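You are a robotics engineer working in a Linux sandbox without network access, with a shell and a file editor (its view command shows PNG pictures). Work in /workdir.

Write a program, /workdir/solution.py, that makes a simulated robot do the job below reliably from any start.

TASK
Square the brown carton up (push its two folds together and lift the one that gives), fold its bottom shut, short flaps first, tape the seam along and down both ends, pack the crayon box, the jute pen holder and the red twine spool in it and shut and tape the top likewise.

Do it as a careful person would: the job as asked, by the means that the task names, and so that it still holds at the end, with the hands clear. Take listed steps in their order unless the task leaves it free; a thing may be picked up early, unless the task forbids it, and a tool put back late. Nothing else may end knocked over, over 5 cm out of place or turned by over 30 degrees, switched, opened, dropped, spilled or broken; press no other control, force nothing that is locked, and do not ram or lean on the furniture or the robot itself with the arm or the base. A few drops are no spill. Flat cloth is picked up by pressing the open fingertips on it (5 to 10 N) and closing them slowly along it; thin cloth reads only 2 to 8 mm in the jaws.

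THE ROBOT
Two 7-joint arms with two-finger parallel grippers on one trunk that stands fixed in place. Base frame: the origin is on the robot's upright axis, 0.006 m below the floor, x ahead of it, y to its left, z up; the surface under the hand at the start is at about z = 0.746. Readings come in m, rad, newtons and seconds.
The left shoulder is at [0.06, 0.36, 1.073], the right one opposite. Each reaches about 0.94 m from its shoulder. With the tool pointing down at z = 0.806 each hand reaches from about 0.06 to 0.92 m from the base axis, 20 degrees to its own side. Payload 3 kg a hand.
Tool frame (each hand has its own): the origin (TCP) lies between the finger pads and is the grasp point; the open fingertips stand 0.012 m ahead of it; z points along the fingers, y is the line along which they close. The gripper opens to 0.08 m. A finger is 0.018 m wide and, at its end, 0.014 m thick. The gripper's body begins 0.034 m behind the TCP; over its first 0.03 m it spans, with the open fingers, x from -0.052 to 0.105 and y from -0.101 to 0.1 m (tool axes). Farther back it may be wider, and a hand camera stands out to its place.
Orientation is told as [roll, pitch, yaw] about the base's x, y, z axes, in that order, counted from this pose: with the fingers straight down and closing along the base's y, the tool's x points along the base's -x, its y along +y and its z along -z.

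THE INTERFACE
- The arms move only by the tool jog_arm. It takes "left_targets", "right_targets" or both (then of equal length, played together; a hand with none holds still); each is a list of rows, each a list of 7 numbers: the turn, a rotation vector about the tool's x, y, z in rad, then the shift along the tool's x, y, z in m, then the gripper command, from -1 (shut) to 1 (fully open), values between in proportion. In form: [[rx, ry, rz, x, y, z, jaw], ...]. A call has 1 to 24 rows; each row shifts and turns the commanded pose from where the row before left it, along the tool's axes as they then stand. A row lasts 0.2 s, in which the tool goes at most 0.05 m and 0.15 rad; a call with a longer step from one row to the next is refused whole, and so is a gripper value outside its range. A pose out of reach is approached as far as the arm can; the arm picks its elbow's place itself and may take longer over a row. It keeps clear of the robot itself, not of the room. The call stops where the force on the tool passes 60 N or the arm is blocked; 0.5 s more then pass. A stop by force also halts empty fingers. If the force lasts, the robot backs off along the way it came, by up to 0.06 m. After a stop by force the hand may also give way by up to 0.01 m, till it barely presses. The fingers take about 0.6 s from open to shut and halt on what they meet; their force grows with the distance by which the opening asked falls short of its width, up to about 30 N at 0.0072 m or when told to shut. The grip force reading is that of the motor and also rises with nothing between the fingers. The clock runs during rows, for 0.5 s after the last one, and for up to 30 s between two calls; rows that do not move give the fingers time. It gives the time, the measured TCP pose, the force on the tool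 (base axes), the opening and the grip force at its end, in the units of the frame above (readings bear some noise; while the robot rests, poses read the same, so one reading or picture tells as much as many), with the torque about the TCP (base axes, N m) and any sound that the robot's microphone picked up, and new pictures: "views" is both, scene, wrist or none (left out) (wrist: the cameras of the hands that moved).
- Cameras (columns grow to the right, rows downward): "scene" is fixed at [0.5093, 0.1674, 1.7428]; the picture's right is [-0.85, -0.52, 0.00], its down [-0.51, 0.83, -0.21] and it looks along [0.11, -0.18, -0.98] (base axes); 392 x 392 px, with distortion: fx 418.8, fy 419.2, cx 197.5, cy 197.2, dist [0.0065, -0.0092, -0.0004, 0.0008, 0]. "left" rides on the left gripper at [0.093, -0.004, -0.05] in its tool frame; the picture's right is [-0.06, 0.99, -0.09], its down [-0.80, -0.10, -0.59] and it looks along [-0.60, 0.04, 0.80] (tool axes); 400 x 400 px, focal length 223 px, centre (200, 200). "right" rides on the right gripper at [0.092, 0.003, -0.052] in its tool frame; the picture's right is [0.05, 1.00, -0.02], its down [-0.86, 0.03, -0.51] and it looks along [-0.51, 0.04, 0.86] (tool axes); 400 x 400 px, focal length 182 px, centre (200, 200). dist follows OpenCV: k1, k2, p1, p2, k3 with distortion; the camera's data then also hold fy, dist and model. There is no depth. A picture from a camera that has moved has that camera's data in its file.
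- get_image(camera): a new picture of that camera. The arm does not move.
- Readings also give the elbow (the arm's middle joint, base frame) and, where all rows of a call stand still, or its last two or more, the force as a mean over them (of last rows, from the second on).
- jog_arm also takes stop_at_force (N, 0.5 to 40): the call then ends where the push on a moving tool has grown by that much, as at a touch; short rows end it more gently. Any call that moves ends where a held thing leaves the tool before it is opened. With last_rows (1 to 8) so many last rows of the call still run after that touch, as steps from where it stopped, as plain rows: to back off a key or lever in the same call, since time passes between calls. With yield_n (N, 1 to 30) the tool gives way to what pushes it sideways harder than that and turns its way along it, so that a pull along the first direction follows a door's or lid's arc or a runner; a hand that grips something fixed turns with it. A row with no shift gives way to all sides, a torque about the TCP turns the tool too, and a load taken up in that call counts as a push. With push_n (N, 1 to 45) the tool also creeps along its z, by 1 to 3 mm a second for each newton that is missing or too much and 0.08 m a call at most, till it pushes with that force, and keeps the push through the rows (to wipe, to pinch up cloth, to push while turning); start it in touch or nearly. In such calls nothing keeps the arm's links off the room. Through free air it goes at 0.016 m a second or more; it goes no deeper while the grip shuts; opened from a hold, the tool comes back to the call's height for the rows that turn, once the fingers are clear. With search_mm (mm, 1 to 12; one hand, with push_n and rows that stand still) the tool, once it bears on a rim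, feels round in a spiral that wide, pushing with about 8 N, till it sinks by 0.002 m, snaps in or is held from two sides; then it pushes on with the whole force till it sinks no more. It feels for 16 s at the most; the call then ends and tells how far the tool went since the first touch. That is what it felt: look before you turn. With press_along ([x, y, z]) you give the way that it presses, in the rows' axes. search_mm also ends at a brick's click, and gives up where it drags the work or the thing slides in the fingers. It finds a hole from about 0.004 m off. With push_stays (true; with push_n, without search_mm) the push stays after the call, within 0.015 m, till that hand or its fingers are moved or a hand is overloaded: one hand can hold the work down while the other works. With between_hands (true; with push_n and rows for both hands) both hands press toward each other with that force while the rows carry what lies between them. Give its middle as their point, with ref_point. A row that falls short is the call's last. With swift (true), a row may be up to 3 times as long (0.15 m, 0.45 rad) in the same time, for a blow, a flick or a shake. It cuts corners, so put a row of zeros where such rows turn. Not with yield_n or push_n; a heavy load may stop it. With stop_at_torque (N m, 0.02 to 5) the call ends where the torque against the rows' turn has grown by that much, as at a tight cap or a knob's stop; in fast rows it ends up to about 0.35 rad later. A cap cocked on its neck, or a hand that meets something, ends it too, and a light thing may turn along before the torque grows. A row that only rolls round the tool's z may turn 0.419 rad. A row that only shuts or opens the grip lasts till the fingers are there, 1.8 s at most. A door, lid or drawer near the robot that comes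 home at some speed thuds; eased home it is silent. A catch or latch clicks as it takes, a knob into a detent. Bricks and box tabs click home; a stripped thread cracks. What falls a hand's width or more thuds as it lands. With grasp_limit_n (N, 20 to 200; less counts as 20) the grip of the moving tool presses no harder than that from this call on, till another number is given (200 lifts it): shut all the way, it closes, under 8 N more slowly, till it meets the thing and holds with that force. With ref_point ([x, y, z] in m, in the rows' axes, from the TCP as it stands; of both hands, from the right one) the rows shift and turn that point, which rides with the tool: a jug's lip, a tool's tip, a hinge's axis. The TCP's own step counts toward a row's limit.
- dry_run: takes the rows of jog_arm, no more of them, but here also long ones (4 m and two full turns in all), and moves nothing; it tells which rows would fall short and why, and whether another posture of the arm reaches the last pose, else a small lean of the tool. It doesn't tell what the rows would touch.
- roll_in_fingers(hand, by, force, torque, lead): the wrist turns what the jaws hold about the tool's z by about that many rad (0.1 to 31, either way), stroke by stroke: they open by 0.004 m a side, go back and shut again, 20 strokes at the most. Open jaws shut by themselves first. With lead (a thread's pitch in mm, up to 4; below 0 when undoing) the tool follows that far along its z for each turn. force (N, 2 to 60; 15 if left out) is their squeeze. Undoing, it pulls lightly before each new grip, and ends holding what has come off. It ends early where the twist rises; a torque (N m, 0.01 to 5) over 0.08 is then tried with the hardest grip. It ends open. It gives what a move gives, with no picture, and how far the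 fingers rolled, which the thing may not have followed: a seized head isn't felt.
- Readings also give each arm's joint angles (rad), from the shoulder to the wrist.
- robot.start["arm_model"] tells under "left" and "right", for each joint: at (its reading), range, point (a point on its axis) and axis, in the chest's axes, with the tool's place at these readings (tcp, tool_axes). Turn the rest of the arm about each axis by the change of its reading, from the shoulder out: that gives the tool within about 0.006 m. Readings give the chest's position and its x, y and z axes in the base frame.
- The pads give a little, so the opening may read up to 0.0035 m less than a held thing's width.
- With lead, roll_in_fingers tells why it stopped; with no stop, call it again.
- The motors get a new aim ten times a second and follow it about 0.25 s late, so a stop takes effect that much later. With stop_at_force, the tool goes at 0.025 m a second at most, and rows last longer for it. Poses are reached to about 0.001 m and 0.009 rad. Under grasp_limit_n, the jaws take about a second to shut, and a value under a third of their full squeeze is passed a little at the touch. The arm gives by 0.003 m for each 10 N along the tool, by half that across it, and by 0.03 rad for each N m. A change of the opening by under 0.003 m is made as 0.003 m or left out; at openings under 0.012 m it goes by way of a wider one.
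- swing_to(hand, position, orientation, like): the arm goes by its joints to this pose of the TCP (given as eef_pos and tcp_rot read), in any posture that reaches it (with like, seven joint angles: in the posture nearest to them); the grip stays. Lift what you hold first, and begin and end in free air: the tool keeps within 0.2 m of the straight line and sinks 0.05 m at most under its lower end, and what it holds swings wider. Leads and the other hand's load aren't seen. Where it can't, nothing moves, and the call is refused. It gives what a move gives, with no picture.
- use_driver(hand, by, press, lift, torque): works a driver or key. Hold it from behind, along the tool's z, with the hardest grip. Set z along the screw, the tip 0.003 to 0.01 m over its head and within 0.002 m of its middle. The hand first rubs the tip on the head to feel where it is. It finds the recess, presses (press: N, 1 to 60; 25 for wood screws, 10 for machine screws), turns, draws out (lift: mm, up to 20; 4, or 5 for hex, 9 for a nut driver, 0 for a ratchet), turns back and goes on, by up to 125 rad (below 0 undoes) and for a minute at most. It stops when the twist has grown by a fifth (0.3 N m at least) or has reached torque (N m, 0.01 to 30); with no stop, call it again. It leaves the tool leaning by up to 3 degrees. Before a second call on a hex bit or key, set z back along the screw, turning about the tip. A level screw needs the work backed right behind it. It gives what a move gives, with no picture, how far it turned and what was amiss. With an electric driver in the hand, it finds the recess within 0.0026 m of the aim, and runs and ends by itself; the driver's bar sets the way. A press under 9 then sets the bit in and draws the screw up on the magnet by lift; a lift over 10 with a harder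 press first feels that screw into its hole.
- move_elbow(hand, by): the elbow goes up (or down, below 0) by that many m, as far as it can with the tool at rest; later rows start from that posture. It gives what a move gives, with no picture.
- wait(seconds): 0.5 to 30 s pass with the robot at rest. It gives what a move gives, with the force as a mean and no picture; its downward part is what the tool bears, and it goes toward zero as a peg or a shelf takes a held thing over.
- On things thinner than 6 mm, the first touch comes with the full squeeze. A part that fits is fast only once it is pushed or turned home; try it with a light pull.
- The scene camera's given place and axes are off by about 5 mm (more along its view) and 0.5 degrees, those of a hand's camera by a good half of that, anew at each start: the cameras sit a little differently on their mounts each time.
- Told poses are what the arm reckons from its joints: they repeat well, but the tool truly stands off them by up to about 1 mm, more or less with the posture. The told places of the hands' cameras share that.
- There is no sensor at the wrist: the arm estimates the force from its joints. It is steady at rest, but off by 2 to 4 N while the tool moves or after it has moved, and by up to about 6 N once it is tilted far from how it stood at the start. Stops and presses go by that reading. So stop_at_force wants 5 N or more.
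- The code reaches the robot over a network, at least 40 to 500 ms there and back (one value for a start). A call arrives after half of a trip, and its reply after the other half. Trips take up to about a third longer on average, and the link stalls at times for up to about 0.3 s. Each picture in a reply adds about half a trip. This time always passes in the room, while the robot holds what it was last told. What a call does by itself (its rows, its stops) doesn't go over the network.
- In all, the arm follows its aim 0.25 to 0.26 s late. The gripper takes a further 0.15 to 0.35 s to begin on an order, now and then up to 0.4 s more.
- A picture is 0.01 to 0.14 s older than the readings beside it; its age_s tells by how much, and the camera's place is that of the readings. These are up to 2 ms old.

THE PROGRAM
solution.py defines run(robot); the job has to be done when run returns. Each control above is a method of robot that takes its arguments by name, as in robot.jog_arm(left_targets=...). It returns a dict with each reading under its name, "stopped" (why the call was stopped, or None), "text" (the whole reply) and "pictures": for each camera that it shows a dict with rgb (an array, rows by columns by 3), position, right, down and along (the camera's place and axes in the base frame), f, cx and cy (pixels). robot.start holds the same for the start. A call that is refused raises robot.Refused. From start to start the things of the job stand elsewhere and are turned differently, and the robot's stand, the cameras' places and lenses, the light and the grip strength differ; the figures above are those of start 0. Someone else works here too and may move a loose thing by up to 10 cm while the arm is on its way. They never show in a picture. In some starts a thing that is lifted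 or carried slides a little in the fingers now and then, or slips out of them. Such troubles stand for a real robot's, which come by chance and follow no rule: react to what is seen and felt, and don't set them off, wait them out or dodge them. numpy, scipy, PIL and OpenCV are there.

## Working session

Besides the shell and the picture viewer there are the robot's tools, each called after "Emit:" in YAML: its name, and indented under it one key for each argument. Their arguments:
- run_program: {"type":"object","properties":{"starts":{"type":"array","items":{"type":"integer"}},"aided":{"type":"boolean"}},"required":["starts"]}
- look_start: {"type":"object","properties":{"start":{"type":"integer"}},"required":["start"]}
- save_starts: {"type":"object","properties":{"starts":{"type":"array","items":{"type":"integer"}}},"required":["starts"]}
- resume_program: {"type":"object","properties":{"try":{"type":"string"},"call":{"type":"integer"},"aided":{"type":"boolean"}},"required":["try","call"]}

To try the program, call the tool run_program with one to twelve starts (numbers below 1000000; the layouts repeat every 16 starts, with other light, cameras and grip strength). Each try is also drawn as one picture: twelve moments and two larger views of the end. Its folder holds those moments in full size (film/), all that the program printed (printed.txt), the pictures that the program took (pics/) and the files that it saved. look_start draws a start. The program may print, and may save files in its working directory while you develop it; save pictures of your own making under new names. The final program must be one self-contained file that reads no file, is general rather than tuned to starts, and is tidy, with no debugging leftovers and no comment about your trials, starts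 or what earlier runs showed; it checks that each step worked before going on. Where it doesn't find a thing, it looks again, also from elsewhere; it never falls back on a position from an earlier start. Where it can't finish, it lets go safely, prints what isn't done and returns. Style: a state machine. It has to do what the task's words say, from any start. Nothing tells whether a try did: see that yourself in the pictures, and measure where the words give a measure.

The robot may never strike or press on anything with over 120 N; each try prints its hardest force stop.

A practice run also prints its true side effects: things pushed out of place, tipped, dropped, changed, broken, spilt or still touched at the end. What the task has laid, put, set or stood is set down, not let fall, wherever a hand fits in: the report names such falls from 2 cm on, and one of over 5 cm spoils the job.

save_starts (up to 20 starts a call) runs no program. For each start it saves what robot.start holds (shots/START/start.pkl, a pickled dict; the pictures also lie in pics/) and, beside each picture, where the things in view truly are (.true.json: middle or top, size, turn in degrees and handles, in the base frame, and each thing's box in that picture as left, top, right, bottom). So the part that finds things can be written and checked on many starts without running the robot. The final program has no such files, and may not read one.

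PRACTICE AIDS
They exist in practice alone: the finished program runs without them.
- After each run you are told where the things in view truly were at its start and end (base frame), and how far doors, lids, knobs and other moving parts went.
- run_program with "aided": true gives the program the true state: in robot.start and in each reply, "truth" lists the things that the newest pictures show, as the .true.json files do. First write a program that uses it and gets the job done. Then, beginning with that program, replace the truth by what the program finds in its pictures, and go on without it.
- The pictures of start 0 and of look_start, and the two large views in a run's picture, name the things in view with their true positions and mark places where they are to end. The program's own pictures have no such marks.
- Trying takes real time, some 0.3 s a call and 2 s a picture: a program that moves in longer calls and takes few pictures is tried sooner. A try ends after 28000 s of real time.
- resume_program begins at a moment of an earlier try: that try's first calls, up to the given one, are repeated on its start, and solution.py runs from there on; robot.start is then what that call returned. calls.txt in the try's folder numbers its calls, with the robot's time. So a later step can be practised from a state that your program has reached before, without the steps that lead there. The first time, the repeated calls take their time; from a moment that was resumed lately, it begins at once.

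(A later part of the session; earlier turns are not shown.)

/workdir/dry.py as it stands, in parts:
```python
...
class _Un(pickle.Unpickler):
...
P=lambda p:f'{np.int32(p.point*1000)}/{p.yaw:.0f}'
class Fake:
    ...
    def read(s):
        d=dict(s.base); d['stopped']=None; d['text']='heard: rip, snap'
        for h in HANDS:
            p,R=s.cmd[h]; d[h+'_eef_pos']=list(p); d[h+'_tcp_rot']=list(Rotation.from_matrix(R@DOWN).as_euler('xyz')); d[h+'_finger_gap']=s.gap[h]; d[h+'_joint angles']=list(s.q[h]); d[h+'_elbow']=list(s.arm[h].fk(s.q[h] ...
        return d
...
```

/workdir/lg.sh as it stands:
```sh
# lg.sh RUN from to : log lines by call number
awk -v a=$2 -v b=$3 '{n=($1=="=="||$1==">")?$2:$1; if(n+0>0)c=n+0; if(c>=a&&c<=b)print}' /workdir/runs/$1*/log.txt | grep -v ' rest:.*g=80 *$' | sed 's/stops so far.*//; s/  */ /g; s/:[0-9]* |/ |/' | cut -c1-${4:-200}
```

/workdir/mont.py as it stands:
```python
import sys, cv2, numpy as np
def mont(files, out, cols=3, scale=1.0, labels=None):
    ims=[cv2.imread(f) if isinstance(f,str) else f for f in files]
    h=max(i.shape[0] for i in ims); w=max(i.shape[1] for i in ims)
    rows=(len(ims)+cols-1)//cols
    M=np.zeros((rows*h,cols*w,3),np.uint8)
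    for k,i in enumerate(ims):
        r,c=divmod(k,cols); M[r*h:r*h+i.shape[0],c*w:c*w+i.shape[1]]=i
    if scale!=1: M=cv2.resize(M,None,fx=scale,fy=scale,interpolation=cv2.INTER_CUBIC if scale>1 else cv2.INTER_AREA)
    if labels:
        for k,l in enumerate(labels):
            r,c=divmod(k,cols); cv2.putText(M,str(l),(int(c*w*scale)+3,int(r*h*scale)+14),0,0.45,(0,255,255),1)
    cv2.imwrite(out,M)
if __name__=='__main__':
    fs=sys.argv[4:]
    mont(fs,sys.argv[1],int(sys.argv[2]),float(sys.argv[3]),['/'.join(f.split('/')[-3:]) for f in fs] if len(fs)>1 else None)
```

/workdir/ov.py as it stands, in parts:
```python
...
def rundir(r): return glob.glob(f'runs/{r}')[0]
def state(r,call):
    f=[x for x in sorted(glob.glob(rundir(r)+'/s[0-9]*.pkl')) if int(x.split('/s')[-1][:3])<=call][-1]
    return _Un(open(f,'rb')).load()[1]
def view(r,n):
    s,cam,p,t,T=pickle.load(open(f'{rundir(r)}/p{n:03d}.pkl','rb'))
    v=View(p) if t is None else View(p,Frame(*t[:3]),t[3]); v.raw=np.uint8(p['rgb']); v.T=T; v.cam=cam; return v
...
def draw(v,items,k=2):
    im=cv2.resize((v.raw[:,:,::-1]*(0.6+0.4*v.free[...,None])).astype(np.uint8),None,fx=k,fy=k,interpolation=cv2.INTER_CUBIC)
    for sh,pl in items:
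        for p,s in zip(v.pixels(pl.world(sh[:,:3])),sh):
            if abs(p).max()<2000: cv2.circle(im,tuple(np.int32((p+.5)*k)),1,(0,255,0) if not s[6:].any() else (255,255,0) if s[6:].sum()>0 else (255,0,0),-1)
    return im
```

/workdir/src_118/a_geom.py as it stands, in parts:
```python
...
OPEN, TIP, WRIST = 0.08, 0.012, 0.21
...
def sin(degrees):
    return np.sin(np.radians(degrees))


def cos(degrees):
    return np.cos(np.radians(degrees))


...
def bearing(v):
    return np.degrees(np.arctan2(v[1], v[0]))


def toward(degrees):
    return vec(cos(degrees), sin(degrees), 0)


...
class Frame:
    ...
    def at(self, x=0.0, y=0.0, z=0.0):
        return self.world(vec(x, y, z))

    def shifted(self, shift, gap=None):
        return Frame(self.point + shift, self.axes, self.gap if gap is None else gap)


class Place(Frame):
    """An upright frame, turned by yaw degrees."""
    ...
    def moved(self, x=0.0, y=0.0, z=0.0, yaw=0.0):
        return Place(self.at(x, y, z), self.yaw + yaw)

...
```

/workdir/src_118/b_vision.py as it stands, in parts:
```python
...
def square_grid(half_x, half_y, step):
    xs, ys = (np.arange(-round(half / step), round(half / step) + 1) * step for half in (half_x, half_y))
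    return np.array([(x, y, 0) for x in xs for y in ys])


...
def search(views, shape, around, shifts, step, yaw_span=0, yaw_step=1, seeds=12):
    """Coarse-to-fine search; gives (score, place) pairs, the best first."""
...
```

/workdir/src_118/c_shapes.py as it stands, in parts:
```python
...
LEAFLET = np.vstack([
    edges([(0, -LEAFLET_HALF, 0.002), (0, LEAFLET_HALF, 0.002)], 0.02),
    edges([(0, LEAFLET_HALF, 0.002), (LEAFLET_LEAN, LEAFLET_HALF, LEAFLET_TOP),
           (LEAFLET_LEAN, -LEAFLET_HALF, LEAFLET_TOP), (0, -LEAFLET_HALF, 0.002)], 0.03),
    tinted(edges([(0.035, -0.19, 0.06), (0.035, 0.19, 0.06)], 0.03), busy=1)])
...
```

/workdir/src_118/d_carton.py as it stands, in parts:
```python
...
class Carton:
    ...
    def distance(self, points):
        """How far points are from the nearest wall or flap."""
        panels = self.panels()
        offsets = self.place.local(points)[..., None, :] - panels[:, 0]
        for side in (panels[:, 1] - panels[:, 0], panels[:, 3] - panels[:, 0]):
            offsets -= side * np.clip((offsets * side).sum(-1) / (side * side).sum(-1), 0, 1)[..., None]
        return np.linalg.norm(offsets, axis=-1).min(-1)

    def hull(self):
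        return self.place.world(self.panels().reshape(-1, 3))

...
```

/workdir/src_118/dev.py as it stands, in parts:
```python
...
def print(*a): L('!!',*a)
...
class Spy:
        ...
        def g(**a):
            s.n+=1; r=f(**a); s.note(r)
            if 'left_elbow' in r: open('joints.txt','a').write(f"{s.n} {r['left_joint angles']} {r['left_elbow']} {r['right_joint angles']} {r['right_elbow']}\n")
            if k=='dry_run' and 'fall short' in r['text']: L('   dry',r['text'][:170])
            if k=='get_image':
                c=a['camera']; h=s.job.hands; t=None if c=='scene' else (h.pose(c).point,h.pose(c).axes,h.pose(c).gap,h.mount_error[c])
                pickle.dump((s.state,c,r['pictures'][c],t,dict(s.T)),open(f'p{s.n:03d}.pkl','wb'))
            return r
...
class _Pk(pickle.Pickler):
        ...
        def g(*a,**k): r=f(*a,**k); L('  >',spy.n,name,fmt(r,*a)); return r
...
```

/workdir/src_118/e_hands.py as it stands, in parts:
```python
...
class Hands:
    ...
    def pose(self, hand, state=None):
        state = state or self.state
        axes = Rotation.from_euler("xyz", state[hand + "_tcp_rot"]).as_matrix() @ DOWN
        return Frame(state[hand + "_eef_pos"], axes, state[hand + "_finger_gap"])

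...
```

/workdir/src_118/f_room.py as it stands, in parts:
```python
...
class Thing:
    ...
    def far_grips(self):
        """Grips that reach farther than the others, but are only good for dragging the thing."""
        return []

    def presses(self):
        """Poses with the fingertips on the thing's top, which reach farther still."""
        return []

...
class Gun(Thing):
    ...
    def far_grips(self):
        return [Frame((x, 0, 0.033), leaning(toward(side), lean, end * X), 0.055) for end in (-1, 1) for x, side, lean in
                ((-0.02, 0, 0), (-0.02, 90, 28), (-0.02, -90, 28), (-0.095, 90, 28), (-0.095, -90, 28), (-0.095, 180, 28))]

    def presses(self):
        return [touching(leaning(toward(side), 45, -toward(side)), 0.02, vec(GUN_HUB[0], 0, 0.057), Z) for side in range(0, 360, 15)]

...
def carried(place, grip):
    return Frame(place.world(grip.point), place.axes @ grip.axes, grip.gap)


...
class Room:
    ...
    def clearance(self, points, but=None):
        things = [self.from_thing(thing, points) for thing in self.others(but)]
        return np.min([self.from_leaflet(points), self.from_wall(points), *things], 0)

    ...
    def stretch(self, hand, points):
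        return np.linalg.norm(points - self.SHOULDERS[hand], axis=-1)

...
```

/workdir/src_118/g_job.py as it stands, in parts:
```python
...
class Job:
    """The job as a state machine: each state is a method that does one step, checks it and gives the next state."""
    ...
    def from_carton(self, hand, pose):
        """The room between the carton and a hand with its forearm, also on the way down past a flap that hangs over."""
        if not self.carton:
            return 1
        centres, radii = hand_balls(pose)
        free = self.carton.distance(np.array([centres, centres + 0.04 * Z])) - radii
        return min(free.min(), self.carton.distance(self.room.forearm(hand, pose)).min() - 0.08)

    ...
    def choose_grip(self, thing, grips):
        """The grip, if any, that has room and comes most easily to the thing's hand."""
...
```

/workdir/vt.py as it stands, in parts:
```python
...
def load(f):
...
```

```bash
cd /workdir && bash lg.sh 122 136 260 190 | grep -v "polish\|make_way\|look_down\|let_go"
```

```text
 > 139 fitted 0.41 along 605,-17,744/-12.4 (90, -15, 45, 45) skew 2 moved 1,-3 err -1,-1
== 139 retrieve t=252 BB=45 FB=45 LB=90 RB=92 FT=1 LW=87
 > 144 find tape gun 0.54 911,-168,744/137.3
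 > 144 find tape gun 0.16 917,-153,744/185.6
 > 144 find tape gun 0.16 890,-249,744/-157.5
 > 144 find tape gun 0.19 864,-149,744/-35.6
 > 144 find tape gun 0.14 781,-70,744/-8.0
 > 144 hunt Gun 911,-168,744/137.3
 147 approach | r 850,-124,1036 F=1,0,-1 g=20 T=0.06 leaflet:1095,-109,876/-70
 149 approach | r 850,-123,946 F=2,0,1 g=20 T=-0.02 
 > 150 find tape gun 0.54 912,-167,744/138.3
 > 150 find tape gun 0.53 912,-165,744/137.3
 151 approach | r 851,-124,866 F=1,0,-1 g=20 T=0.01 
 > 152 find tape gun 0.55 911,-165,744/138.2
 > 152 find tape gun 0.41 898,-154,744/138.2
 153 draw_near | r 849,-121,829 F=2,0,0 g=20 T=0.12 
 154 draw_near | r 849,-121,813 e=0,0,7 r=0 F=1,0,0 g=20 T=0.09 row 20 (right hand): changed by as much as was asked; the co 
 155 draw_near | r 765,-152,829 F=1,0,-1 g=20 T=-0.05 carton:608,62,873/167/t90 wall:567,-86,873/0 gun:799,-176,773/149
 156 draw_near | r 765,-152,1008 F=1,0,-2 g=20 T=-0.01 
== 156 retrieve t=285 BB=45 FB=45 LB=90 RB=92 FT=1 LW=87
 158 unwind | r 764,-153,1008 e=-1,-1,-1 r=105 F=0,-1,-1 g=20 T=0.02 
!! retrieve: the right hand fell short
 159 retrace | r 765,-152,1009 F=2,0,0 g=20 T=0.11 
 160 retrace | l 350,269,1080 F=1,0,-1 g=80 
 161 retrace | r 766,-151,831 F=1,-1,1 g=20 T=0.12 
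 162 retrace | r 849,-120,813 F=1,-1,-1 g=20 T=0.09 gun:804,-173,773/148
 163 retrace | r 849,-121,829 F=1,-1,-1 g=20 T=0.02 
 164 retrace | r 851,-123,867 F=2,0,-1 g=20 T=0.17 
 165 retrace | r 850,-124,946 F=3,0,-1 g=20 T=0.11 
 166 retrace | r 850,-124,1036 F=0,0,-1 g=20 T=0.09 
== 168 recover t=309 BB=45 FB=45 LB=90 RB=92 FT=1 LW=87
 > 173 fitted 0.43 along 587,-13,744/-12.9 (90, -3, 45, 48) skew 2 moved -18,0 err 0,-1
== 173 retrieve t=315 BB=45 FB=45 LB=90 RB=92 FT=1 LW=87
 > 178 find tape gun 0.58 847,-177,744/150.5
 > 178 find tape gun 0.25 932,-223,744/-30.5
 > 178 find tape gun 0.22 762,-115,744/66.6
 > 178 find tape gun 0.17 778,-214,744/-92.8
 > 178 find tape gun 0.23 772,-160,744/-121.4
 > 178 hunt Gun 847,-177,744/150.5
 182 approach | r 864,-187,997 F=2,1,0 g=55 
 184 approach | r 865,-186,907 F=1,0,-1 g=55 
 > 185 find tape gun 0.61 851,-182,744/148.6
 > 185 find tape gun 0.61 851,-182,744/148.6
 186 approach | r 869,-192,828 F=0,0,1 g=55 
 > 187 find tape gun 0.56 848,-178,744/148.4
 > 187 find tape gun 0.56 848,-178,744/148.4
 188 take | r 867,-188,777 F=1,0,-1 g=55 
 189 take | r 868,-190,784 e=3,-2,7 r=1 F=2,-2,11 g=28 gun:807,-172,777/150/t10
 190 put | r 786,-229,797 F=3,1,1 g=23 T=0.18 carton:570,69,873/156/t90 wall:501,-69,873/0 gun:725,-210,789/150/t25
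 191 put | r 786,-229,796 e=2,0,21 r=1 F=0,1,1 g=22 T=0.07 row 4 (right hand): changed by as much as was asked; the com 
 192 put | r 786,-229,795 F=1,0,1 g=36 wall:497,-67,873/0 gun:729,-199,773/149
 193 put | r 766,-262,865 F=1,0,-1 g=36 
 194 put | r 762,-262,1065 e=-5,-1,-2 r=1 F=1,0,-1 g=36 
== 194 retrieve t=349 BB=45 FB=45 LB=90 RB=92 FT=1 LT=1 LW=87 carton:568,70,873/155/t90
 > 199 find tape gun 0.61 774,-206,744/149.5
 > 199 find tape gun 0.22 871,-258,744/-29.1
 > 199 find tape gun 0.23 715,-137,744/65.2
 > 199 find tape gun 0.17 735,-240,744/-93.8
 > 199 find tape gun 0.22 699,-183,744/-122.8
 > 199 hunt Gun 774,-206,744/149.5
 204 approach | r 762,-202,993 e=-4,0,-1 r=1 F=0,0,0 g=60 
 206 approach | r 768,-201,903 F=1,0,0 g=60 
 > 207 find tape gun 0.64 771,-204,744/149.5
 > 207 find tape gun 0.64 771,-204,744/149.5
 208 approach | r 766,-201,823 F=-1,0,1 g=60 
 > 209 find tape gun 0.57 773,-205,744/149.1
 > 209 find tape gun 0.57 773,-205,744/149.1
 210 take | r 767,-201,774 F=1,0,0 g=60 
 211 take | r 767,-201,774 F=1,0,0 g=22 T=-0.09 
 213 park | r 724,-352,1064 e=11,42,1 r=35 F=0,0,0 g=0 thud row 4 (right hand): the held thing left the tool; the comman gun:706,-393,784/-99/t17
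!! retrieve: stopped in row 4 (right hand): the held thing left the tool; the commanded pose is now the measured one
== 215 recover t=377 BB=45 FB=45 LB=90 RB=92 FT=1 LT=1 LW=87
 > 220 fitted 0.48 along 533,1,744/-25.2 (90, 165, 45, 45) skew 2 moved -57,2 err 0,-1
== 220 retrieve t=382 BB=45 FB=45 LB=90 RB=92 FT=1 LT=1 LW=87
 > 225 find tape gun 0.67 685,-350,744/-100.8
 > 225 find tape gun 0.20 705,-243,744/80.6
 > 225 find tape gun 0.21 665,-413,744/175.8
 > 225 find tape gun 0.15 719,-382,744/6.6
 > 225 find tape gun 0.19 701,-383,744/-14.5
 > 225 hunt Gun 685,-350,744/-100.8
 230 approach | r 684,-357,993 F=1,0,0 g=60 
 232 approach | r 684,-358,903 F=0,0,0 g=60 
 > 233 find tape gun 0.68 685,-350,744/-100.8
 > 233 find tape gun 0.68 685,-350,744/-100.8
 234 approach | r 684,-358,824 F=0,1,2 g=60 
 > 235 find tape gun 0.59 685,-350,744/-100.7
 > 235 find tape gun 0.59 685,-350,744/-100.7
 236 take | r 684,-358,774 F=0,1,1 g=60 
 237 take | r 683,-358,773 F=1,0,1 g=22 T=-0.15 
 238 park | r 713,-393,859 F=-1,0,-4 g=22 T=-0.09 gun:744,-413,858/-60
 239 put | r 713,-394,794 F=1,-1,-3 g=22 T=-0.12 gun:744,-413,794/-60
 240 put | r 714,-394,773 F=2,0,0 g=22 T=-0.19 gun:745,-413,773/-60
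 241 put | r 713,-394,774 F=0,0,1 g=36 
 242 put | r 712,-394,971 F=1,0,0 g=36 
== 242 recover t=417 BB=45 FB=45 LB=90 RB=92 FT=1 LT=1 LW=87
 > 247 fitted 0.42 along 533,1,744/-24.9 (90, -15, 45, 45) skew 2 moved 0,0 err 0,-1
== 247 fold_long t=422 BB=45 FB=45 LB=90 RB=92 FT=1 LT=1 LW=87
!! Not done: shutting and taping the bottom, packing the crayon box, packing the twine spool, packing the pen holder, shutting and taping the top, putting the tape gun back
== end 247 BB=45 FB=45 LB=90 RB=92 FT=1 LT=1 LW=87
```

View /workdir/runs/122_start1021/film.png

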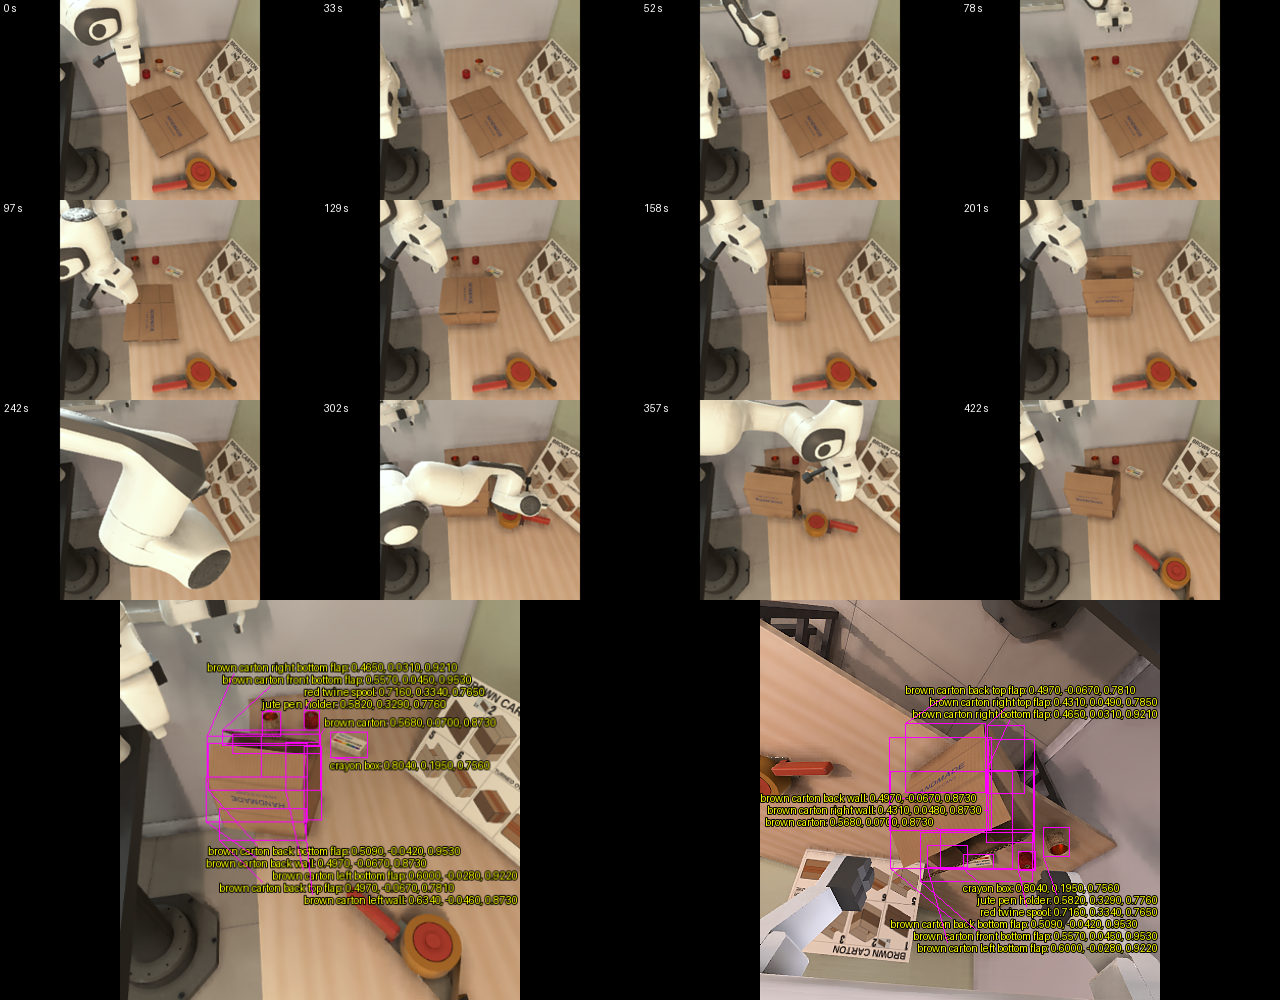

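```bash
cd /workdir && cp solution_119.py solution.py && cat src/d_carton.py | sed -n 1,75p; cat gdrop.py | head -70; sed -n 1,30p disp2.py; cat dryall.sh
```

```text
HALF_LENGTH, HALF_WIDTH, FLAP, BOARD = 0.112, 0.077, 0.076, 0.0035
SHORT_HINGE, LONG_HINGE = 0.049, 0.053
WALLS = [(X, HALF_LENGTH, HALF_WIDTH, SHORT_HINGE), (-X, HALF_LENGTH, HALF_WIDTH, SHORT_HINGE),
         (Y, HALF_WIDTH, HALF_LENGTH, LONG_HINGE), (-Y, HALF_WIDTH, HALF_LENGTH, LONG_HINGE)]
SHORT, LONG = slice(0, 2), slice(2, 4)

# How the carton may stand: the way of its seam, and the way that the end which is being worked on faces.
STANCES = {"lying": (Y, -X), "across": (Y, Z), "along": (X, Z), "on end": (-Z, X)}


@dataclass
class Carton:
    """The opened carton. Flap angles are in degrees, 0 straight and 90 shut, in the order of WALLS."""

    place: Place
    stance: str
    flaps: tuple = (0, 0, 0, 0)
    upright: bool = False
    skew: float = 0.0
    shut: bool = False

    @property
    def middle(self):
        if self.stance in ("lying", "on end"):
            return BOARD / 2 + (HALF_WIDTH if self.stance == "lying" else HALF_LENGTH)
        return LONG_HINGE + (BOARD / 2 if self.upright else FLAP)

    @property
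    def top(self):
        return self.middle + LONG_HINGE + BOARD / 2

    @property
    def side(self):
        return "top" if self.upright else "bottom"

    @property
    def short_level(self):
        return 72 < min(self.flaps[SHORT]) < 120

    def panels(self):
        """The corners of the four flaps and then of the four walls, in the frame of the place."""
        flaps, walls = [], []
        for (normal, reach, half, hinge), angle in zip(WALLS, self.flaps):
            side, crease = np.cross(Z, normal), normal * (reach + 0.001) + Z * hinge
            tip = crease + FLAP * (Z * cos(angle) - normal * sin(angle))
            foot = crease - Z * (hinge + LONG_HINGE + (0 if self.upright else FLAP))
            for group, end, span in ((flaps, tip, side * (half - 0.002)), (walls, foot, side * (half + 0.001))):
                group.append([crease - span, end - span, end + span, crease + span])
        seam, end = STANCES[self.stance]
        corners = np.array(flaps + walls) @ tool_axes(end, seam).T + Z * self.middle
        across = np.cross(end, seam)
        return corners + (corners @ across)[..., None] * (across * (cos(self.skew) - 1) + seam * sin(self.skew))

    def distance(self, points):
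        """How far points are from the nearest wall or flap."""
        panels = self.panels()
        offsets = self.place.local(points)[..., None, :] - panels[:, 0]
        for side in (panels[:, 1] - panels[:, 0], panels[:, 3] - panels[:, 0]):
            offsets -= side * np.clip((offsets * side).sum(-1) / (side * side).sum(-1), 0, 1)[..., None]
        return np.linalg.norm(offsets, axis=-1).min(-1)

    def hull(self):
        return self.place.world(self.panels().reshape(-1, 3))

    def catches(self, point):
        """Whether what falls at this point goes into the carton, maybe down a spread flap."""
        return self.upright and (np.abs(self.place.local(point)[:2]) < (HALF_LENGTH, HALF_WIDTH + 0.06)).all()

    def shape(self, views, only=range(8), spacing=0.015):
        """For each view, the edges that it can see."""
        panels = self.panels()
        probes = np.vstack([edges(panels[i], spacing, closed=i >= 4 and abs(self.flaps[i - 4]) > 25) for i in only])
        base, u, v = panels[:, 0], panels[:, 1] - panels[:, 0], panels[:, 3] - panels[:, 0]
        inverse = np.linalg.inv(np.stack([u, v, np.cross(u, v)], 1))
        start = (probes[None, :, :3] - base[:, None]) @ inverse
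"""gdrop.py LAYOUT [count]: drop the gun at random poses near its carry path and dry-run the recovery"""
import sys,copy,dry
from dry import *
n=int(sys.argv[1]); N=int(sys.argv[2]) if len(sys.argv)>2 else 30
f=sorted(x for x in glob.glob('runs/*/s0[01]*_feel_table.pkl') if int(x.split('start')[1].split('/')[0])%16==n and x[5:8]>='049')
import builtins; dry.max=builtins.max; max=builtins.max; out=[]; dry.print=lambda *a,**k: out.append(' '.join(map(str,a)))
R=Fake(); j=Job(R); j.room=dry._Un(open(f[-1],'rb')).load()[1]['room']; R.job=j; j.room.backed=1; j.stand_back(); R.base={k:v for k,v in R.base.items() if k!='pictures'}; R.start=R.read(); j.hands.state=R.start
st=j.feel_table
while st.__name__!='tape': st=st()
cur={}
def hunt(j,t):
    t.place=cur.pop('place',t.place)
    list(j.look_down(t.place)); j.hands.trail.clear(); form=[t,*t.tumbles()][cur['form']]; form.place=t.place; return form
Job.hunt=hunt
sr=Job.set_right
def set_right(j,t,form): sr(j,t,form); cur['form']=0; t.place=form.place
Job.set_right=set_right
dn=Job.draw_near
def draw_near(j,f): dn(j,f); j.room.gun.place=f.place
Job.draw_near=draw_near
pk=Job.park
def park(j,t,*a,**k): pk(j,t,*a,**k); out.append('parked'); j.room.gun.place=t.place if t.name=='tape gun' else j.room.gun.place
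Job.park=park
rng=np.random.default_rng(n); j.lookouts=None; m=j.room
path=[m.gun.place.at(.08),j.carton.place.at(0,-.27),j.carton.place.at(.1,-.1)]
done=0
while done<N:
    u=rng.uniform(-.6,1.5); i=int(max(u,0)); c=path[i]+(path[i+1]-path[i])*(max(u,0)-i)+np.r_[rng.normal(0,.09,2),0]
    fi=rng.choice(5,p=[.35,.35,.15,.05,.1]); form=[m.gun,*m.gun.tumbles()][fi]; yaw=rng.uniform(-180,180)
    pts=form.shape(); pts=pts[pts[:,6]>=0][:,:3]; pl=Place(c,yaw); pl=pl.moved(*(-pts.mean(0)[:2])); W=pl.world(pts)
    if j.clearance(W,form).min()<.003 or m.from_rim(c)<.01: continue
    done+=1
    k=copy.deepcopy(j); k.lookouts=cycle([(0.36, 0.27, 1.2)]); out.clear(); k.hands.robot.worst={}; cur.update(form=fi,place=pl); k.lost=k.room.gun; s=k.recover
    for i in range(30):
        s=k.step(s)
        if s is None or s.__name__=='fold_long': break
    ok=s is not None and i<29
    if ok:
        try: k.take(k.room.gun,k.room.gun.working_grips)
        except Setback as e: ok=False; out.append('final take '+str(e))
    w=[f'{q}={v*1000:.0f}@{x}' for q,(v,x) in k.hands.robot.worst.items() if v<(-.02 if 'sill' in q else -.013 if 'leaf' in q else -.006)]
    print(n,'form',fi,P(pl),'ok' if ok else 'FAIL '+str(out[-1:]),'parks',out.count('parked'),'setbacks',len(out)-out.count('parked'),*w,flush=True)
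"""offline: goods moved by up to 10 cm at pack time -> direct grip / park / stuck"""
from ov import *
from ov import _Un
import collections
from multiprocessing import Pool
class H: reaches=lambda *a:True
def one(f):
    rng=np.random.default_rng(0); out=[]
    S=_Un(open(f,'rb')).load()[1]; j=Job.__new__(Job); j.__dict__.update(S); j.hands=H(); R=j.room
    if not R.goods: return out
    t=R.goods[0]; p0=t.place; h0=t.hand
    for k in range(14):
        t.hand=h0; t.place=Place(p0.point+rng.uniform(.03,.1)*toward(rng.uniform(0,360)),p0.yaw)
        if j.clearance(t.hull(),t).min()<.005 or R.from_rim(t.hull()).min()<0: continue
        if j.choose_grip(t,t.working_grips()): out.append((t.name,'direct','')); continue
        was=P(t.place)
        if R.stretch(t.hand,t.place.at(z=.3))>.78: t.hand=R.nearer_hand(t.place.point)
        g=j.choose_grip(t,t.grips())
        if not g: out.append((t.name,'nogrip',f'{f[5:-9]} {was} carton {j.carton.distance(t.hull()).min():.3f} room {R.clearance(t.hull(),t).min():.3f} best {max(j.hand_clearance(carried(t.place,g),t) for g in t.grips()):.3f}')); continue
        t.place=j.parking(t,g); c=j.hand_clearance(carried(t.place,g),t)
        out.append((t.name,'parked' if j.choose_grip(t,t.working_grips()) and c>-.015 else 'badpark',f'{f[5:-9]} {was} -> {P(t.place)} {c:.3f}'))
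    return out
if __name__=='__main__':
    F=sorted(glob.glob('runs/11[01]_*/s*_pack.pkl'))
    O=sum(Pool(4).map(one,F),[])
    print(sorted(collections.Counter(o[:2] for o in O).items()))
    for o in [o for o in O if o[1] in('nogrip','badpark')][:25]: print(*o)
cd /workdir; for n in ${@:-$(seq 0 15)}; do (OMP_NUM_THREADS=1 python3 dry.py $n > /tmp/dry$n.txt 2>&1) & done; wait; for n in ${@:-$(seq 0 15)}; do cat /tmp/dry$n.txt; done | sed 's/  */ /g; s/make_room //g; s/feel_table //' | cut -c1-520
```

```bash
cd /workdir && nproc; cat ov.py | head -20; cat > t3.py <<'E'
from ov import *
from ov import _Un
class H: reaches=lambda *a:True
for f,pl in (('runs/122_start1021/s139_retrieve.pkl',((.911,-.165,.744),138.2)),('runs/122_start1021/s173_retrieve.pkl',((.848,-.178,.744),148.4))):
    S=_Un(open(f,'rb')).load()[1]; j=Job.__new__(Job); j.__dict__.update(S); j.hands=H(); R=j.room
    form=R.gun; form.place=Place(*pl)
    grip=j.choose_grip(form,form.far_grips()) or j.choose_grip(form,form.presses()); pose=carried(form.place,grip)
    print('home',P(j.gun_home),'leaflet',P(R.leaflet),'grip',grip.point,pose.axes[:,2])
    hw=bearing(j.gun_home.point-form.place.point)
    for off in range(-100,101,25):
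        s=.09*toward(hw+off)
        print(off,round(hw+off),'room %.3f carton %.3f arm %.3f reach %.3f'%(R.clearance(form.hull()+s,form).min(),j.carton.distance(form.hull()+s).min(),j.from_carton('right',pose.shifted(s)),.785-R.stretch('right',pose.shifted(s).at(z=-WRIST))))
E
python3 t3.py; cat dry.py | head -90
```

```text
2
"""offline vision helpers on saved runs"""
import warnings;warnings.simplefilter('ignore')
import sys,glob,pickle,time,numpy as np
exec(''.join(open(f).read() for f in sorted(glob.glob('src/?_*.py'))))
from mont import mont
np.set_printoptions(precision=3,suppress=True,linewidth=170)
class _Un(pickle.Unpickler):
    def persistent_load(s,k): return globals()[k]
P=lambda p:f'{np.int32(p.point[:2]*1000)}/{p.yaw:.0f}'
def rundir(r): return glob.glob(f'runs/{r}')[0]
def state(r,call):
    f=[x for x in sorted(glob.glob(rundir(r)+'/s[0-9]*.pkl')) if int(x.split('/s')[-1][:3])<=call][-1]
    return _Un(open(f,'rb')).load()[1]
def view(r,n):
    s,cam,p,t,T=pickle.load(open(f'{rundir(r)}/p{n:03d}.pkl','rb'))
    v=View(p) if t is None else View(p,Frame(*t[:3]),t[3]); v.raw=np.uint8(p['rgb']); v.T=T; v.cam=cam; return v
NAMES=dict(gun='red tape gun',box='crayon box',spool='red twine spool',holder='jute pen holder')
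def draw(v,items,k=2):
    im=cv2.resize((v.raw[:,:,::-1]*(0.6+0.4*v.free[...,None])).astype(np.uint8),None,fx=k,fy=k,interpolation=cv2.INTER_CUBIC)
    for sh,pl in items:
home [ 635 -448]/-5 leaflet [ 916 -116]/1 grip [0.073 0.007 0.072] [ 0.145  0.692 -0.707]
-100 -234 room -0.027 carton 0.003 arm -0.019 reach 0.049
-75 -209 room -0.004 carton 0.001 arm -0.014 reach 0.080
-50 -184 room 0.006 carton 0.001 arm 0.001 reach 0.097
-25 -159 room 0.002 carton 0.001 arm 0.037 reach 0.096
0 -134 room -0.016 carton 0.006 arm 0.069 reach 0.077
25 -109 room -0.032 carton 0.043 arm 0.096 reach 0.045
50 -84 room -0.046 carton 0.082 arm 0.117 reach 0.007
75 -59 room -0.065 carton 0.115 arm 0.132 reach -0.030
100 -34 room -0.089 carton 0.136 arm 0.134 reach -0.059
home [ 635 -448]/-5 leaflet [ 916 -116]/1 grip [-0.02   0.     0.033] [ 0.246  0.4   -0.883]
-100 -228 room 0.025 carton 0.002 arm -0.036 reach 0.066
-75 -203 room 0.045 carton 0.003 arm -0.012 reach 0.094
-50 -178 room 0.052 carton 0.000 arm 0.014 reach 0.107
-25 -153 room 0.044 carton 0.004 arm 0.042 reach 0.101
0 -128 room 0.023 carton 0.002 arm 0.069 reach 0.078
25 -103 room -0.007 carton 0.005 arm 0.093 reach 0.044
50 -78 room -0.026 carton 0.034 arm 0.110 reach 0.005
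75 -53 room -0.045 carton 0.064 arm 0.119 reach -0.030
100 -28 room -0.074 carton 0.081 arm 0.117 reach -0.056
"""dry.py RUN [v]: kinematic dry run of the real program from RUN's feel_table state; prints per-state worst IK error / clearances"""
import warnings;warnings.simplefilter('ignore')
import sys,glob,pickle,io,os,numpy as np
from kin import Arm
exec(''.join(open(f).read() for f in sorted(glob.glob('src/?_*.py'))))
np.set_printoptions(precision=2,suppress=True,linewidth=170)
class _Un(pickle.Unpickler):
    def persistent_load(s,k): return globals()[k]
P=lambda p:f'{np.int32(p.point*1000)}/{p.yaw:.0f}'
class Fake:
    class Refused(Exception): pass
    def __init__(s):
        st=pickle.load(open('shots/0/start.pkl','rb')); s.arm={h:Arm(st,h) for h in HANDS}; s.base=st
        s.q={h:np.array(st[h+'_joint angles']) for h in HANDS}; s.cmd={h:s.arm[h].fk(s.q[h])[:2] for h in HANDS}; s.gap=dict.fromkeys(HANDS,.08); s.start=s.read(); s.worst={}; s.job=None
    def read(s):
        d=dict(s.base); d['stopped']=None; d['text']='heard: rip, snap'
        for h in HANDS:
            p,R=s.cmd[h]; d[h+'_eef_pos']=list(p); d[h+'_tcp_rot']=list(Rotation.from_matrix(R@DOWN).as_euler('xyz')); d[h+'_finger_gap']=s.gap[h]; d[h+'_joint angles']=list(s.q[h]); d[h+'_elbow']=list(s.arm[h].fk(s.q[h])[2][3])
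        return d
    def balls(s,h):
        p,R,J,A=s.arm[h].fk(s.q[h]); c,r=hand_balls(Frame(p,R,s.gap[h])); w=J[5]; e=J[3]
        L=[e+(w-e)*k for k in np.linspace(0,1,6)]+[p-R[:,2]*.27]
        return np.vstack([c,L]),np.r_[r,[.07,.065,.06,.06,.06,.06,.05]]
    def note(s,k,v):
        f=sys._getframe(1)
        while not isinstance(f.f_locals.get('self'),Job) or f.f_code.co_name in('through','roll','<lambda>','<genexpr>'): f=f.f_back
        if v<s.worst.get(k,(9,))[0]: s.worst[k]=(v,f'{f.f_code.co_name}:{f.f_lineno-f.f_code.co_firstlineno}')
    def check(s):
        B={h:s.balls(h) for h in HANDS}; m=s.job.room
        s.note('arms',(np.linalg.norm(B['left'][0][:,None]-B['right'][0],axis=2)-B['left'][1][:,None]-B['right'][1]).min())
        for h,(c,r) in B.items():
            s.note(h[0]+'leaf',(m.from_leaflet(c)-r).min()-.01); s.note(h[0]+'wall',(TABLE_HALF-m.table.local(c)[:,1]-r).min())
            _,_,J,Ax=s.arm[h].fk(s.q[h]); S=np.array([(0.075,0,.055),(0.095,-.05,.022),(.085,-.11,.022),(.052,-.18,.05)]); c5=m.table.local(J[5]-S[:,:1]*Ax[5]-S[:,1:2]*Ax[4])
            s.note(h[0]+'sill',(.54+.04*(c5[:,2]>1.13)-c5[:,1]-S[:,2]).min())
            s.note(h[0]+'body',(np.linalg.norm(c[:-4,:2],axis=1)-r[:-4]).min()-.07)
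            q=s.q[h]; a=s.arm[h]; mm=np.minimum(q-a.lo,a.hi-q); s.note(f'{h[0]}q{mm.argmin()+1}',(mm.min()-.05)/10)
    def jog_arm(s,left_targets=None,right_targets=None,**k):
        for i in range(len(left_targets or right_targets)):
            for h,rows in(('left',left_targets),('right',right_targets)):
                if not rows: continue
                r=rows[i]; p,R=s.cmd[h]; s.cmd[h]=(p+R@r[3:6],R@Rotation.from_rotvec(r[:3]).as_matrix()); s.gap[h]=(r[6]+1)*.04
                s.q[h],e=s.arm[h].ik(*s.cmd[h],s.q[h],null=0.02); s.note(h[0]+'IK',.002-e)
            s.check()
        d=s.read()
        if k.get('stop_at_force')==6: d['stopped']='as much as was asked'; d[h+'_eef_pos'][2]=d['left_eef_pos'][2]*0+d[h+'_eef_pos'][2]
        return d
    def dry_run(s,**k):
        (h,rows),=k.items(); h=h[:-8]; q=s.q[h]; p,R=s.cmd[h]
        for r in rows:
            p,R=p+R@r[3:6],R@Rotation.from_rotvec(r[:3]).as_matrix(); q,e=s.arm[h].follow(q,p,R,.02)
            if e>.004: return {'text':'fall short'}
        return {'text':''}
    def swing_to(s,hand,position,orientation,like):
        R=Rotation.from_euler('xyz',orientation).as_matrix()@DOWN; a=s.arm[hand]; q=s.q[hand]; nom=a.nom; a.nom=np.array(like)
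        q,e=a.follow(q,np.array(position),R)
        for _ in range(12): q,e=a.ik(np.array(position),R,q,null=.3)
        a.nom=nom
        if e>.003: raise s.Refused
        s.q[hand]=q; s.cmd[hand]=(np.array(position),R); return s.read()
    def move_elbow(s,hand,by):
        a=s.arm[hand]; q=s.q[hand]; nom=a.nom
        for _ in range(8):
            c=[]
            for d in(-1,1):
                a.nom=q+np.array([d,0,-d,0,0,0,0]); c.append(a.ik(*s.cmd[hand],q,null=.04)[0])
            q=max(c,key=lambda q:a.fk(q)[2][3][2])
        a.nom=nom; s.q[hand]=q; return s.read()
def see_flat(j): j.rest(j.flat_lookout() if hasattr(j,'flat_lookout') else Place(j.room.flat.point,j.room.flat.yaw/2),0.3); return 0
def mock():
    Job.see_thing=lambda *a:True; Job.lost_hold=lambda j:False
    globals()['search']=lambda v,sh,pl,*a,**k:[(1,pl)]
    Carton.fitted=lambda c,v:(1,c); Carton.tape_contrast=lambda c,v:np.ones(15)
    Hands.view=lambda *a:type("V",(),{"red_share":lambda s:1})()
    def grip(h,hand,gap,**o):
        h.one(hand,h.aim[hand].shifted(0,gap)); return sys._getframe(1).f_locals.get('thing',Gun).width if 'thing' in sys._getframe(1).f_locals else .003
    Hands.grip=grip
    def pr(j,end,z,pitch): j.roll((end*.132,z,pitch),(end*.118,z,pitch)); return end*.118
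    Job.press_roller=pr; Room.set_height=lambda *a:None
def go(run,work=None,verbose=True):
    f=sorted(x for x in glob.glob('runs/*/s0[01]*_feel_table.pkl') if int(x.split('start')[1].split('/')[0])%16==int(run) and x[5:8]>='049')
    R=Fake(); j=Job(R)
    if f: j.room=_Un(open(f[-1],'rb')).load()[1]['room']
    else:
        for k,(p,y) in pickle.load(open('rooms.pkl','rb'))[int(run)].items():
            if k in('flat','table','leaflet'): setattr(j.room,k,Place(p,y))
            else: getattr(j.room,k).place=Place(p,y)
    R.job=j; m=j.room; m.backed=1; j.stand_back()
    print('\n#',run,end='')
    if 0: print(run,'table',P(m.table),'flat',P(m.flat),'leaf',P(m.leaflet),*[P(t.place) for t in m.loose])
    if work: m.choose_work_place=lambda:setattr(m,'work',Place((*work[:2],m.table.point[2]),work[2]))
```

```bash
cd /workdir && python3 - <<'E'
import glob,re,collections
D=collections.defaultdict(list)
for f in sorted(glob.glob('runs/*/log.txt')):
    if f[5:8]<'085': continue
    m=re.search(r'table (\S+) leaflet (\S+)',open(f).read())
    if m:
        n=int(f.split('start')[1].split('/')[0]); g=lambda s:(lambda a:f'{a[0]},{a[1]}/{float(a[3]):.0f}')(re.split('[,/]',s))
        D[n%16].append((f[5:8]+'_'+str(n),g(m[1]),g(m[2])))
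import numpy as np
for k in sorted(D):
    for col,name in((1,'table'),(2,'leaf')):
        V=np.array([[float(x) for x in re.split('[,/]',d[col])] for d in D[k]]); med=np.median(V,0)
        bad=[(d[0],d[col]) for d,v in zip(D[k],V) if (abs(v-med)>(20,25,4)).any()]
        print(k,name,len(V),med,bad)
E
sed -n 108,162p src/b_vision.py
```

```text
0 table 7 [405. -56.  -3.] []
0 leaf 7 [859. -55. -22.] []
1 table 8 [421.5  24.5  -3. ] []
1 leaf 8 [836. -23.   1.] []
2 table 10 [386.5 -51.5  -5. ] []
2 leaf 10 [ 836.5 -117.    -7. ] []
3 table 8 [449.   61.5   6. ] []
3 leaf 8 [909.  -25.   12.5] []
4 table 8 [458.5  17.    2. ] []
4 leaf 8 [919.5  27.5 -12. ] []
5 table 8 [401. -34.  -3.] []
5 leaf 8 [ 829.5 -113.     8. ] []
6 table 8 [339.   39.5  -4. ] []
6 leaf 8 [785.  -67.5  -8. ] []
7 table 9 [323.  28.  -5.] []
7 leaf 9 [ 798. -143.   13.] []
8 table 11 [ 328. -362.  -38.] []
8 leaf 11 [ 647. -648.  -38.] []
9 table 8 [316. -66.  -5.] []
9 leaf 8 [ 738.5 -117.5   -5. ] []
10 table 9 [425.  46.   6.] []
10 leaf 9 [795.  77.   9.] []
11 table 8 [426.   52.5   4. ] []
11 leaf 8 [853.   64.5   4. ] []
12 table 8 [502.5   3.5   4. ] []
12 leaf 8 [930.  20.   5.] []
13 table 10 [470. -72.  -5.] []
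13 leaf 10 [ 915.5 -117.     0. ] []
14 table 8 [349.5  51.    3. ] []
14 leaf 8 [836.5  -1.  -16.5] []
15 table 8 [465.5   6.5  -1. ] []
15 leaf 8 [957.5 -29.5 -16. ] []
    total = weight = 0
    for view, probes in zip(views, shape if isinstance(shape, list) else [shape] * len(views)):
        if len(probes):
            points = np.float32(place.world(probes[:, :3]) + shifts[:, None])
            borne, seen = view.response(points, np.float32(probes[:, 3:6] @ place.axes.T), probes[:, 6:], blur)
            total, weight = total + borne.sum(-1), weight + 0.75 * seen.sum(-1) + 0.25 * len(probes)
    return np.zeros(len(shifts)) + total / (weight + 1)


def square_grid(half_x, half_y, step):
    xs, ys = (np.arange(-round(half / step), round(half / step) + 1) * step for half in (half_x, half_y))
    return np.array([(x, y, 0) for x in xs for y in ys])


def scan(views, shape, around, shifts, yaws, blur, count=1):
    """The best few places, well apart, among the given shifts and turns of a place."""
    shifts = shifts @ around.axes.T
    scores = np.array([match(views, shape, around.moved(yaw=yaw), blur, shifts) for yaw in yaws])
    found = []
    for _ in range(count):
        i, j = np.unravel_index(scores.argmax(), scores.shape)
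        found.append((scores[i, j], Place(around.point + shifts[j], around.yaw + yaws[i])))
        scores[max(0, i - 1):i + 2, np.linalg.norm(shifts - shifts[j], axis=1) < 0.025] = -9
    return found


def search(views, shape, around, shifts, step, yaw_span=0, yaw_step=1, seeds=12):
    """Coarse-to-fine search; gives (score, place) pairs, the best first."""
    pixel = np.mean([np.linalg.norm(view.origin - around.point) / view.focal[0] for view in views])
    blur = lambda size: round(0.5 * size / pixel)
    yaws = np.arange(-round(yaw_span / yaw_step), round(yaw_span / yaw_step) + 1) * yaw_step
    found = scan(views, shape, around, shifts, yaws, blur(step), seeds)
    while step > 0.0008:
        step, yaw_step = step / 2, yaw_step / 2
        yaws = np.arange(-2, 3) * yaw_step if yaw_span else [0]
        found = [scan(views, shape, place, square_grid(2 * step, 2 * step, step), yaws, blur(step))[0]
                 for _, place in found]
        found = sorted(found, key=lambda pair: -pair[0])[:max(3, len(found) * 2 // 3)]
    return found


def polish(views, build, place, sizes, slack):
    """Refines a place together with the sizes that `build` takes, each within about its slack."""
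    steps = np.r_[0.002, 0.002, 2, slack]

    def cost(change):
        x, y, yaw, *grown = change * steps
        return 0.01 * change[3:] @ change[3:] - match(views, build(*np.add(sizes, grown)), place.moved(x, y, yaw=yaw))[0]

    fits = [minimize(cost, np.zeros(len(steps)), method="Nelder-Mead", options=dict(
        initial_simplex=np.eye(len(steps) + 1, len(steps), -1) * reach, xatol=0.05, fatol=0.001)) for reach in (1, -1)]
    x, y, yaw, *grown = min(fits, key=lambda fit: fit.fun).x * steps
    return place.moved(x, y, yaw=yaw), np.add(sizes, grown)
```

```bash
cd /workdir && sed -n 20,40p ov.py; cat > t4.py <<'E'
from ov import *
import re,collections,json
T={}
for f in glob.glob('runs/*/log.txt'):
    m=re.search(r' leaflet:(\S+)',open(f).read())
    if m: T[int(f.split('start')[1].split('/')[0])%16]=m[1]
for f in glob.glob('shots/*/pics/*.true.json'):
    d=json.load(open(f)); d=d['things'] if isinstance(d,dict) else d
    for t in d:
        if 'leaflet' in t['name']: T.setdefault(int(f.split('/')[1])%16,f"{t['centre'][0]*1000},{t['centre'][1]*1000},0/{t['yaw']}")
for k in sorted(T):
    x,y,z,a=map(float,re.split('[,/]',T[k])[:4]); a+=90; print(k,round(x-92*cos(a)),round(y-92*sin(a)),a,end=' | ')
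r='120_start1021'; print(sorted(glob.glob(rundir(r)+'/p00*.pkl')))
V=[view(r,int(f[-7:-4])) for f in sorted(glob.glob(rundir(r)+'/p00*.pkl'))]
R=state(r,9)['room']; true=Place((1.009,-.140,R.table.point[2]),20)
print([(round(s,3),P(p)) for s,p in search(V,LEAFLET,R.table.moved(.42),square_grid(.18,.36,.024),.024,42,7,20)], [(round(s,3),P(p)) for s,p in search(V,LEAFLET,true,square_grid(.02,.02,.012),.012,4,2,3)])
mont([draw(v,[(LEAFLET,R.leaflet),(LEAFLET,true)],1) for v in V],'v/a.png',5,1.0)
E
python3 t4.py
```

```text
    for sh,pl in items:
        for p,s in zip(v.pixels(pl.world(sh[:,:3])),sh):
            if abs(p).max()<2000: cv2.circle(im,tuple(np.int32((p+.5)*k)),1,(0,255,0) if not s[6:].any() else (255,255,0) if s[6:].sum()>0 else (255,0,0),-1)
    return im
0 862 -55 -23.0 | 1 836 -21 0.0 | 2 837 -117 -7.0 | 3 909 -24 12.0 | 4 920 27 -12.0 | 5 830 -112 8.0 | 6 787 -66 -8.0 | 7 800 -143 13.0 | 8 649 -649 -39.0 | 9 741 -117 -5.0 | 10 796 79 9.0 | 11 854 64 4.0 | 12 931 20 4.0 | 13 916 -117 0.0 | 14 838 -1 -17.0 | 15 958 -31 -16.0 | ['runs/120_start1021/p002.pkl', 'runs/120_start1021/p003.pkl', 'runs/120_start1021/p004.pkl', 'runs/120_start1021/p008.pkl', 'runs/120_start1021/p009.pkl']
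[(np.float64(0.49), '[ 916 -117]/1'), (np.float64(0.489), '[ 916 -117]/1'), (np.float64(0.489), '[ 916 -116]/1')] [(np.float64(0.228), '[ 957 -135]/13'), (np.float64(0.209), '[ 957 -134]/16'), (np.float64(0.186), '[ 977 -155]/24')]
```

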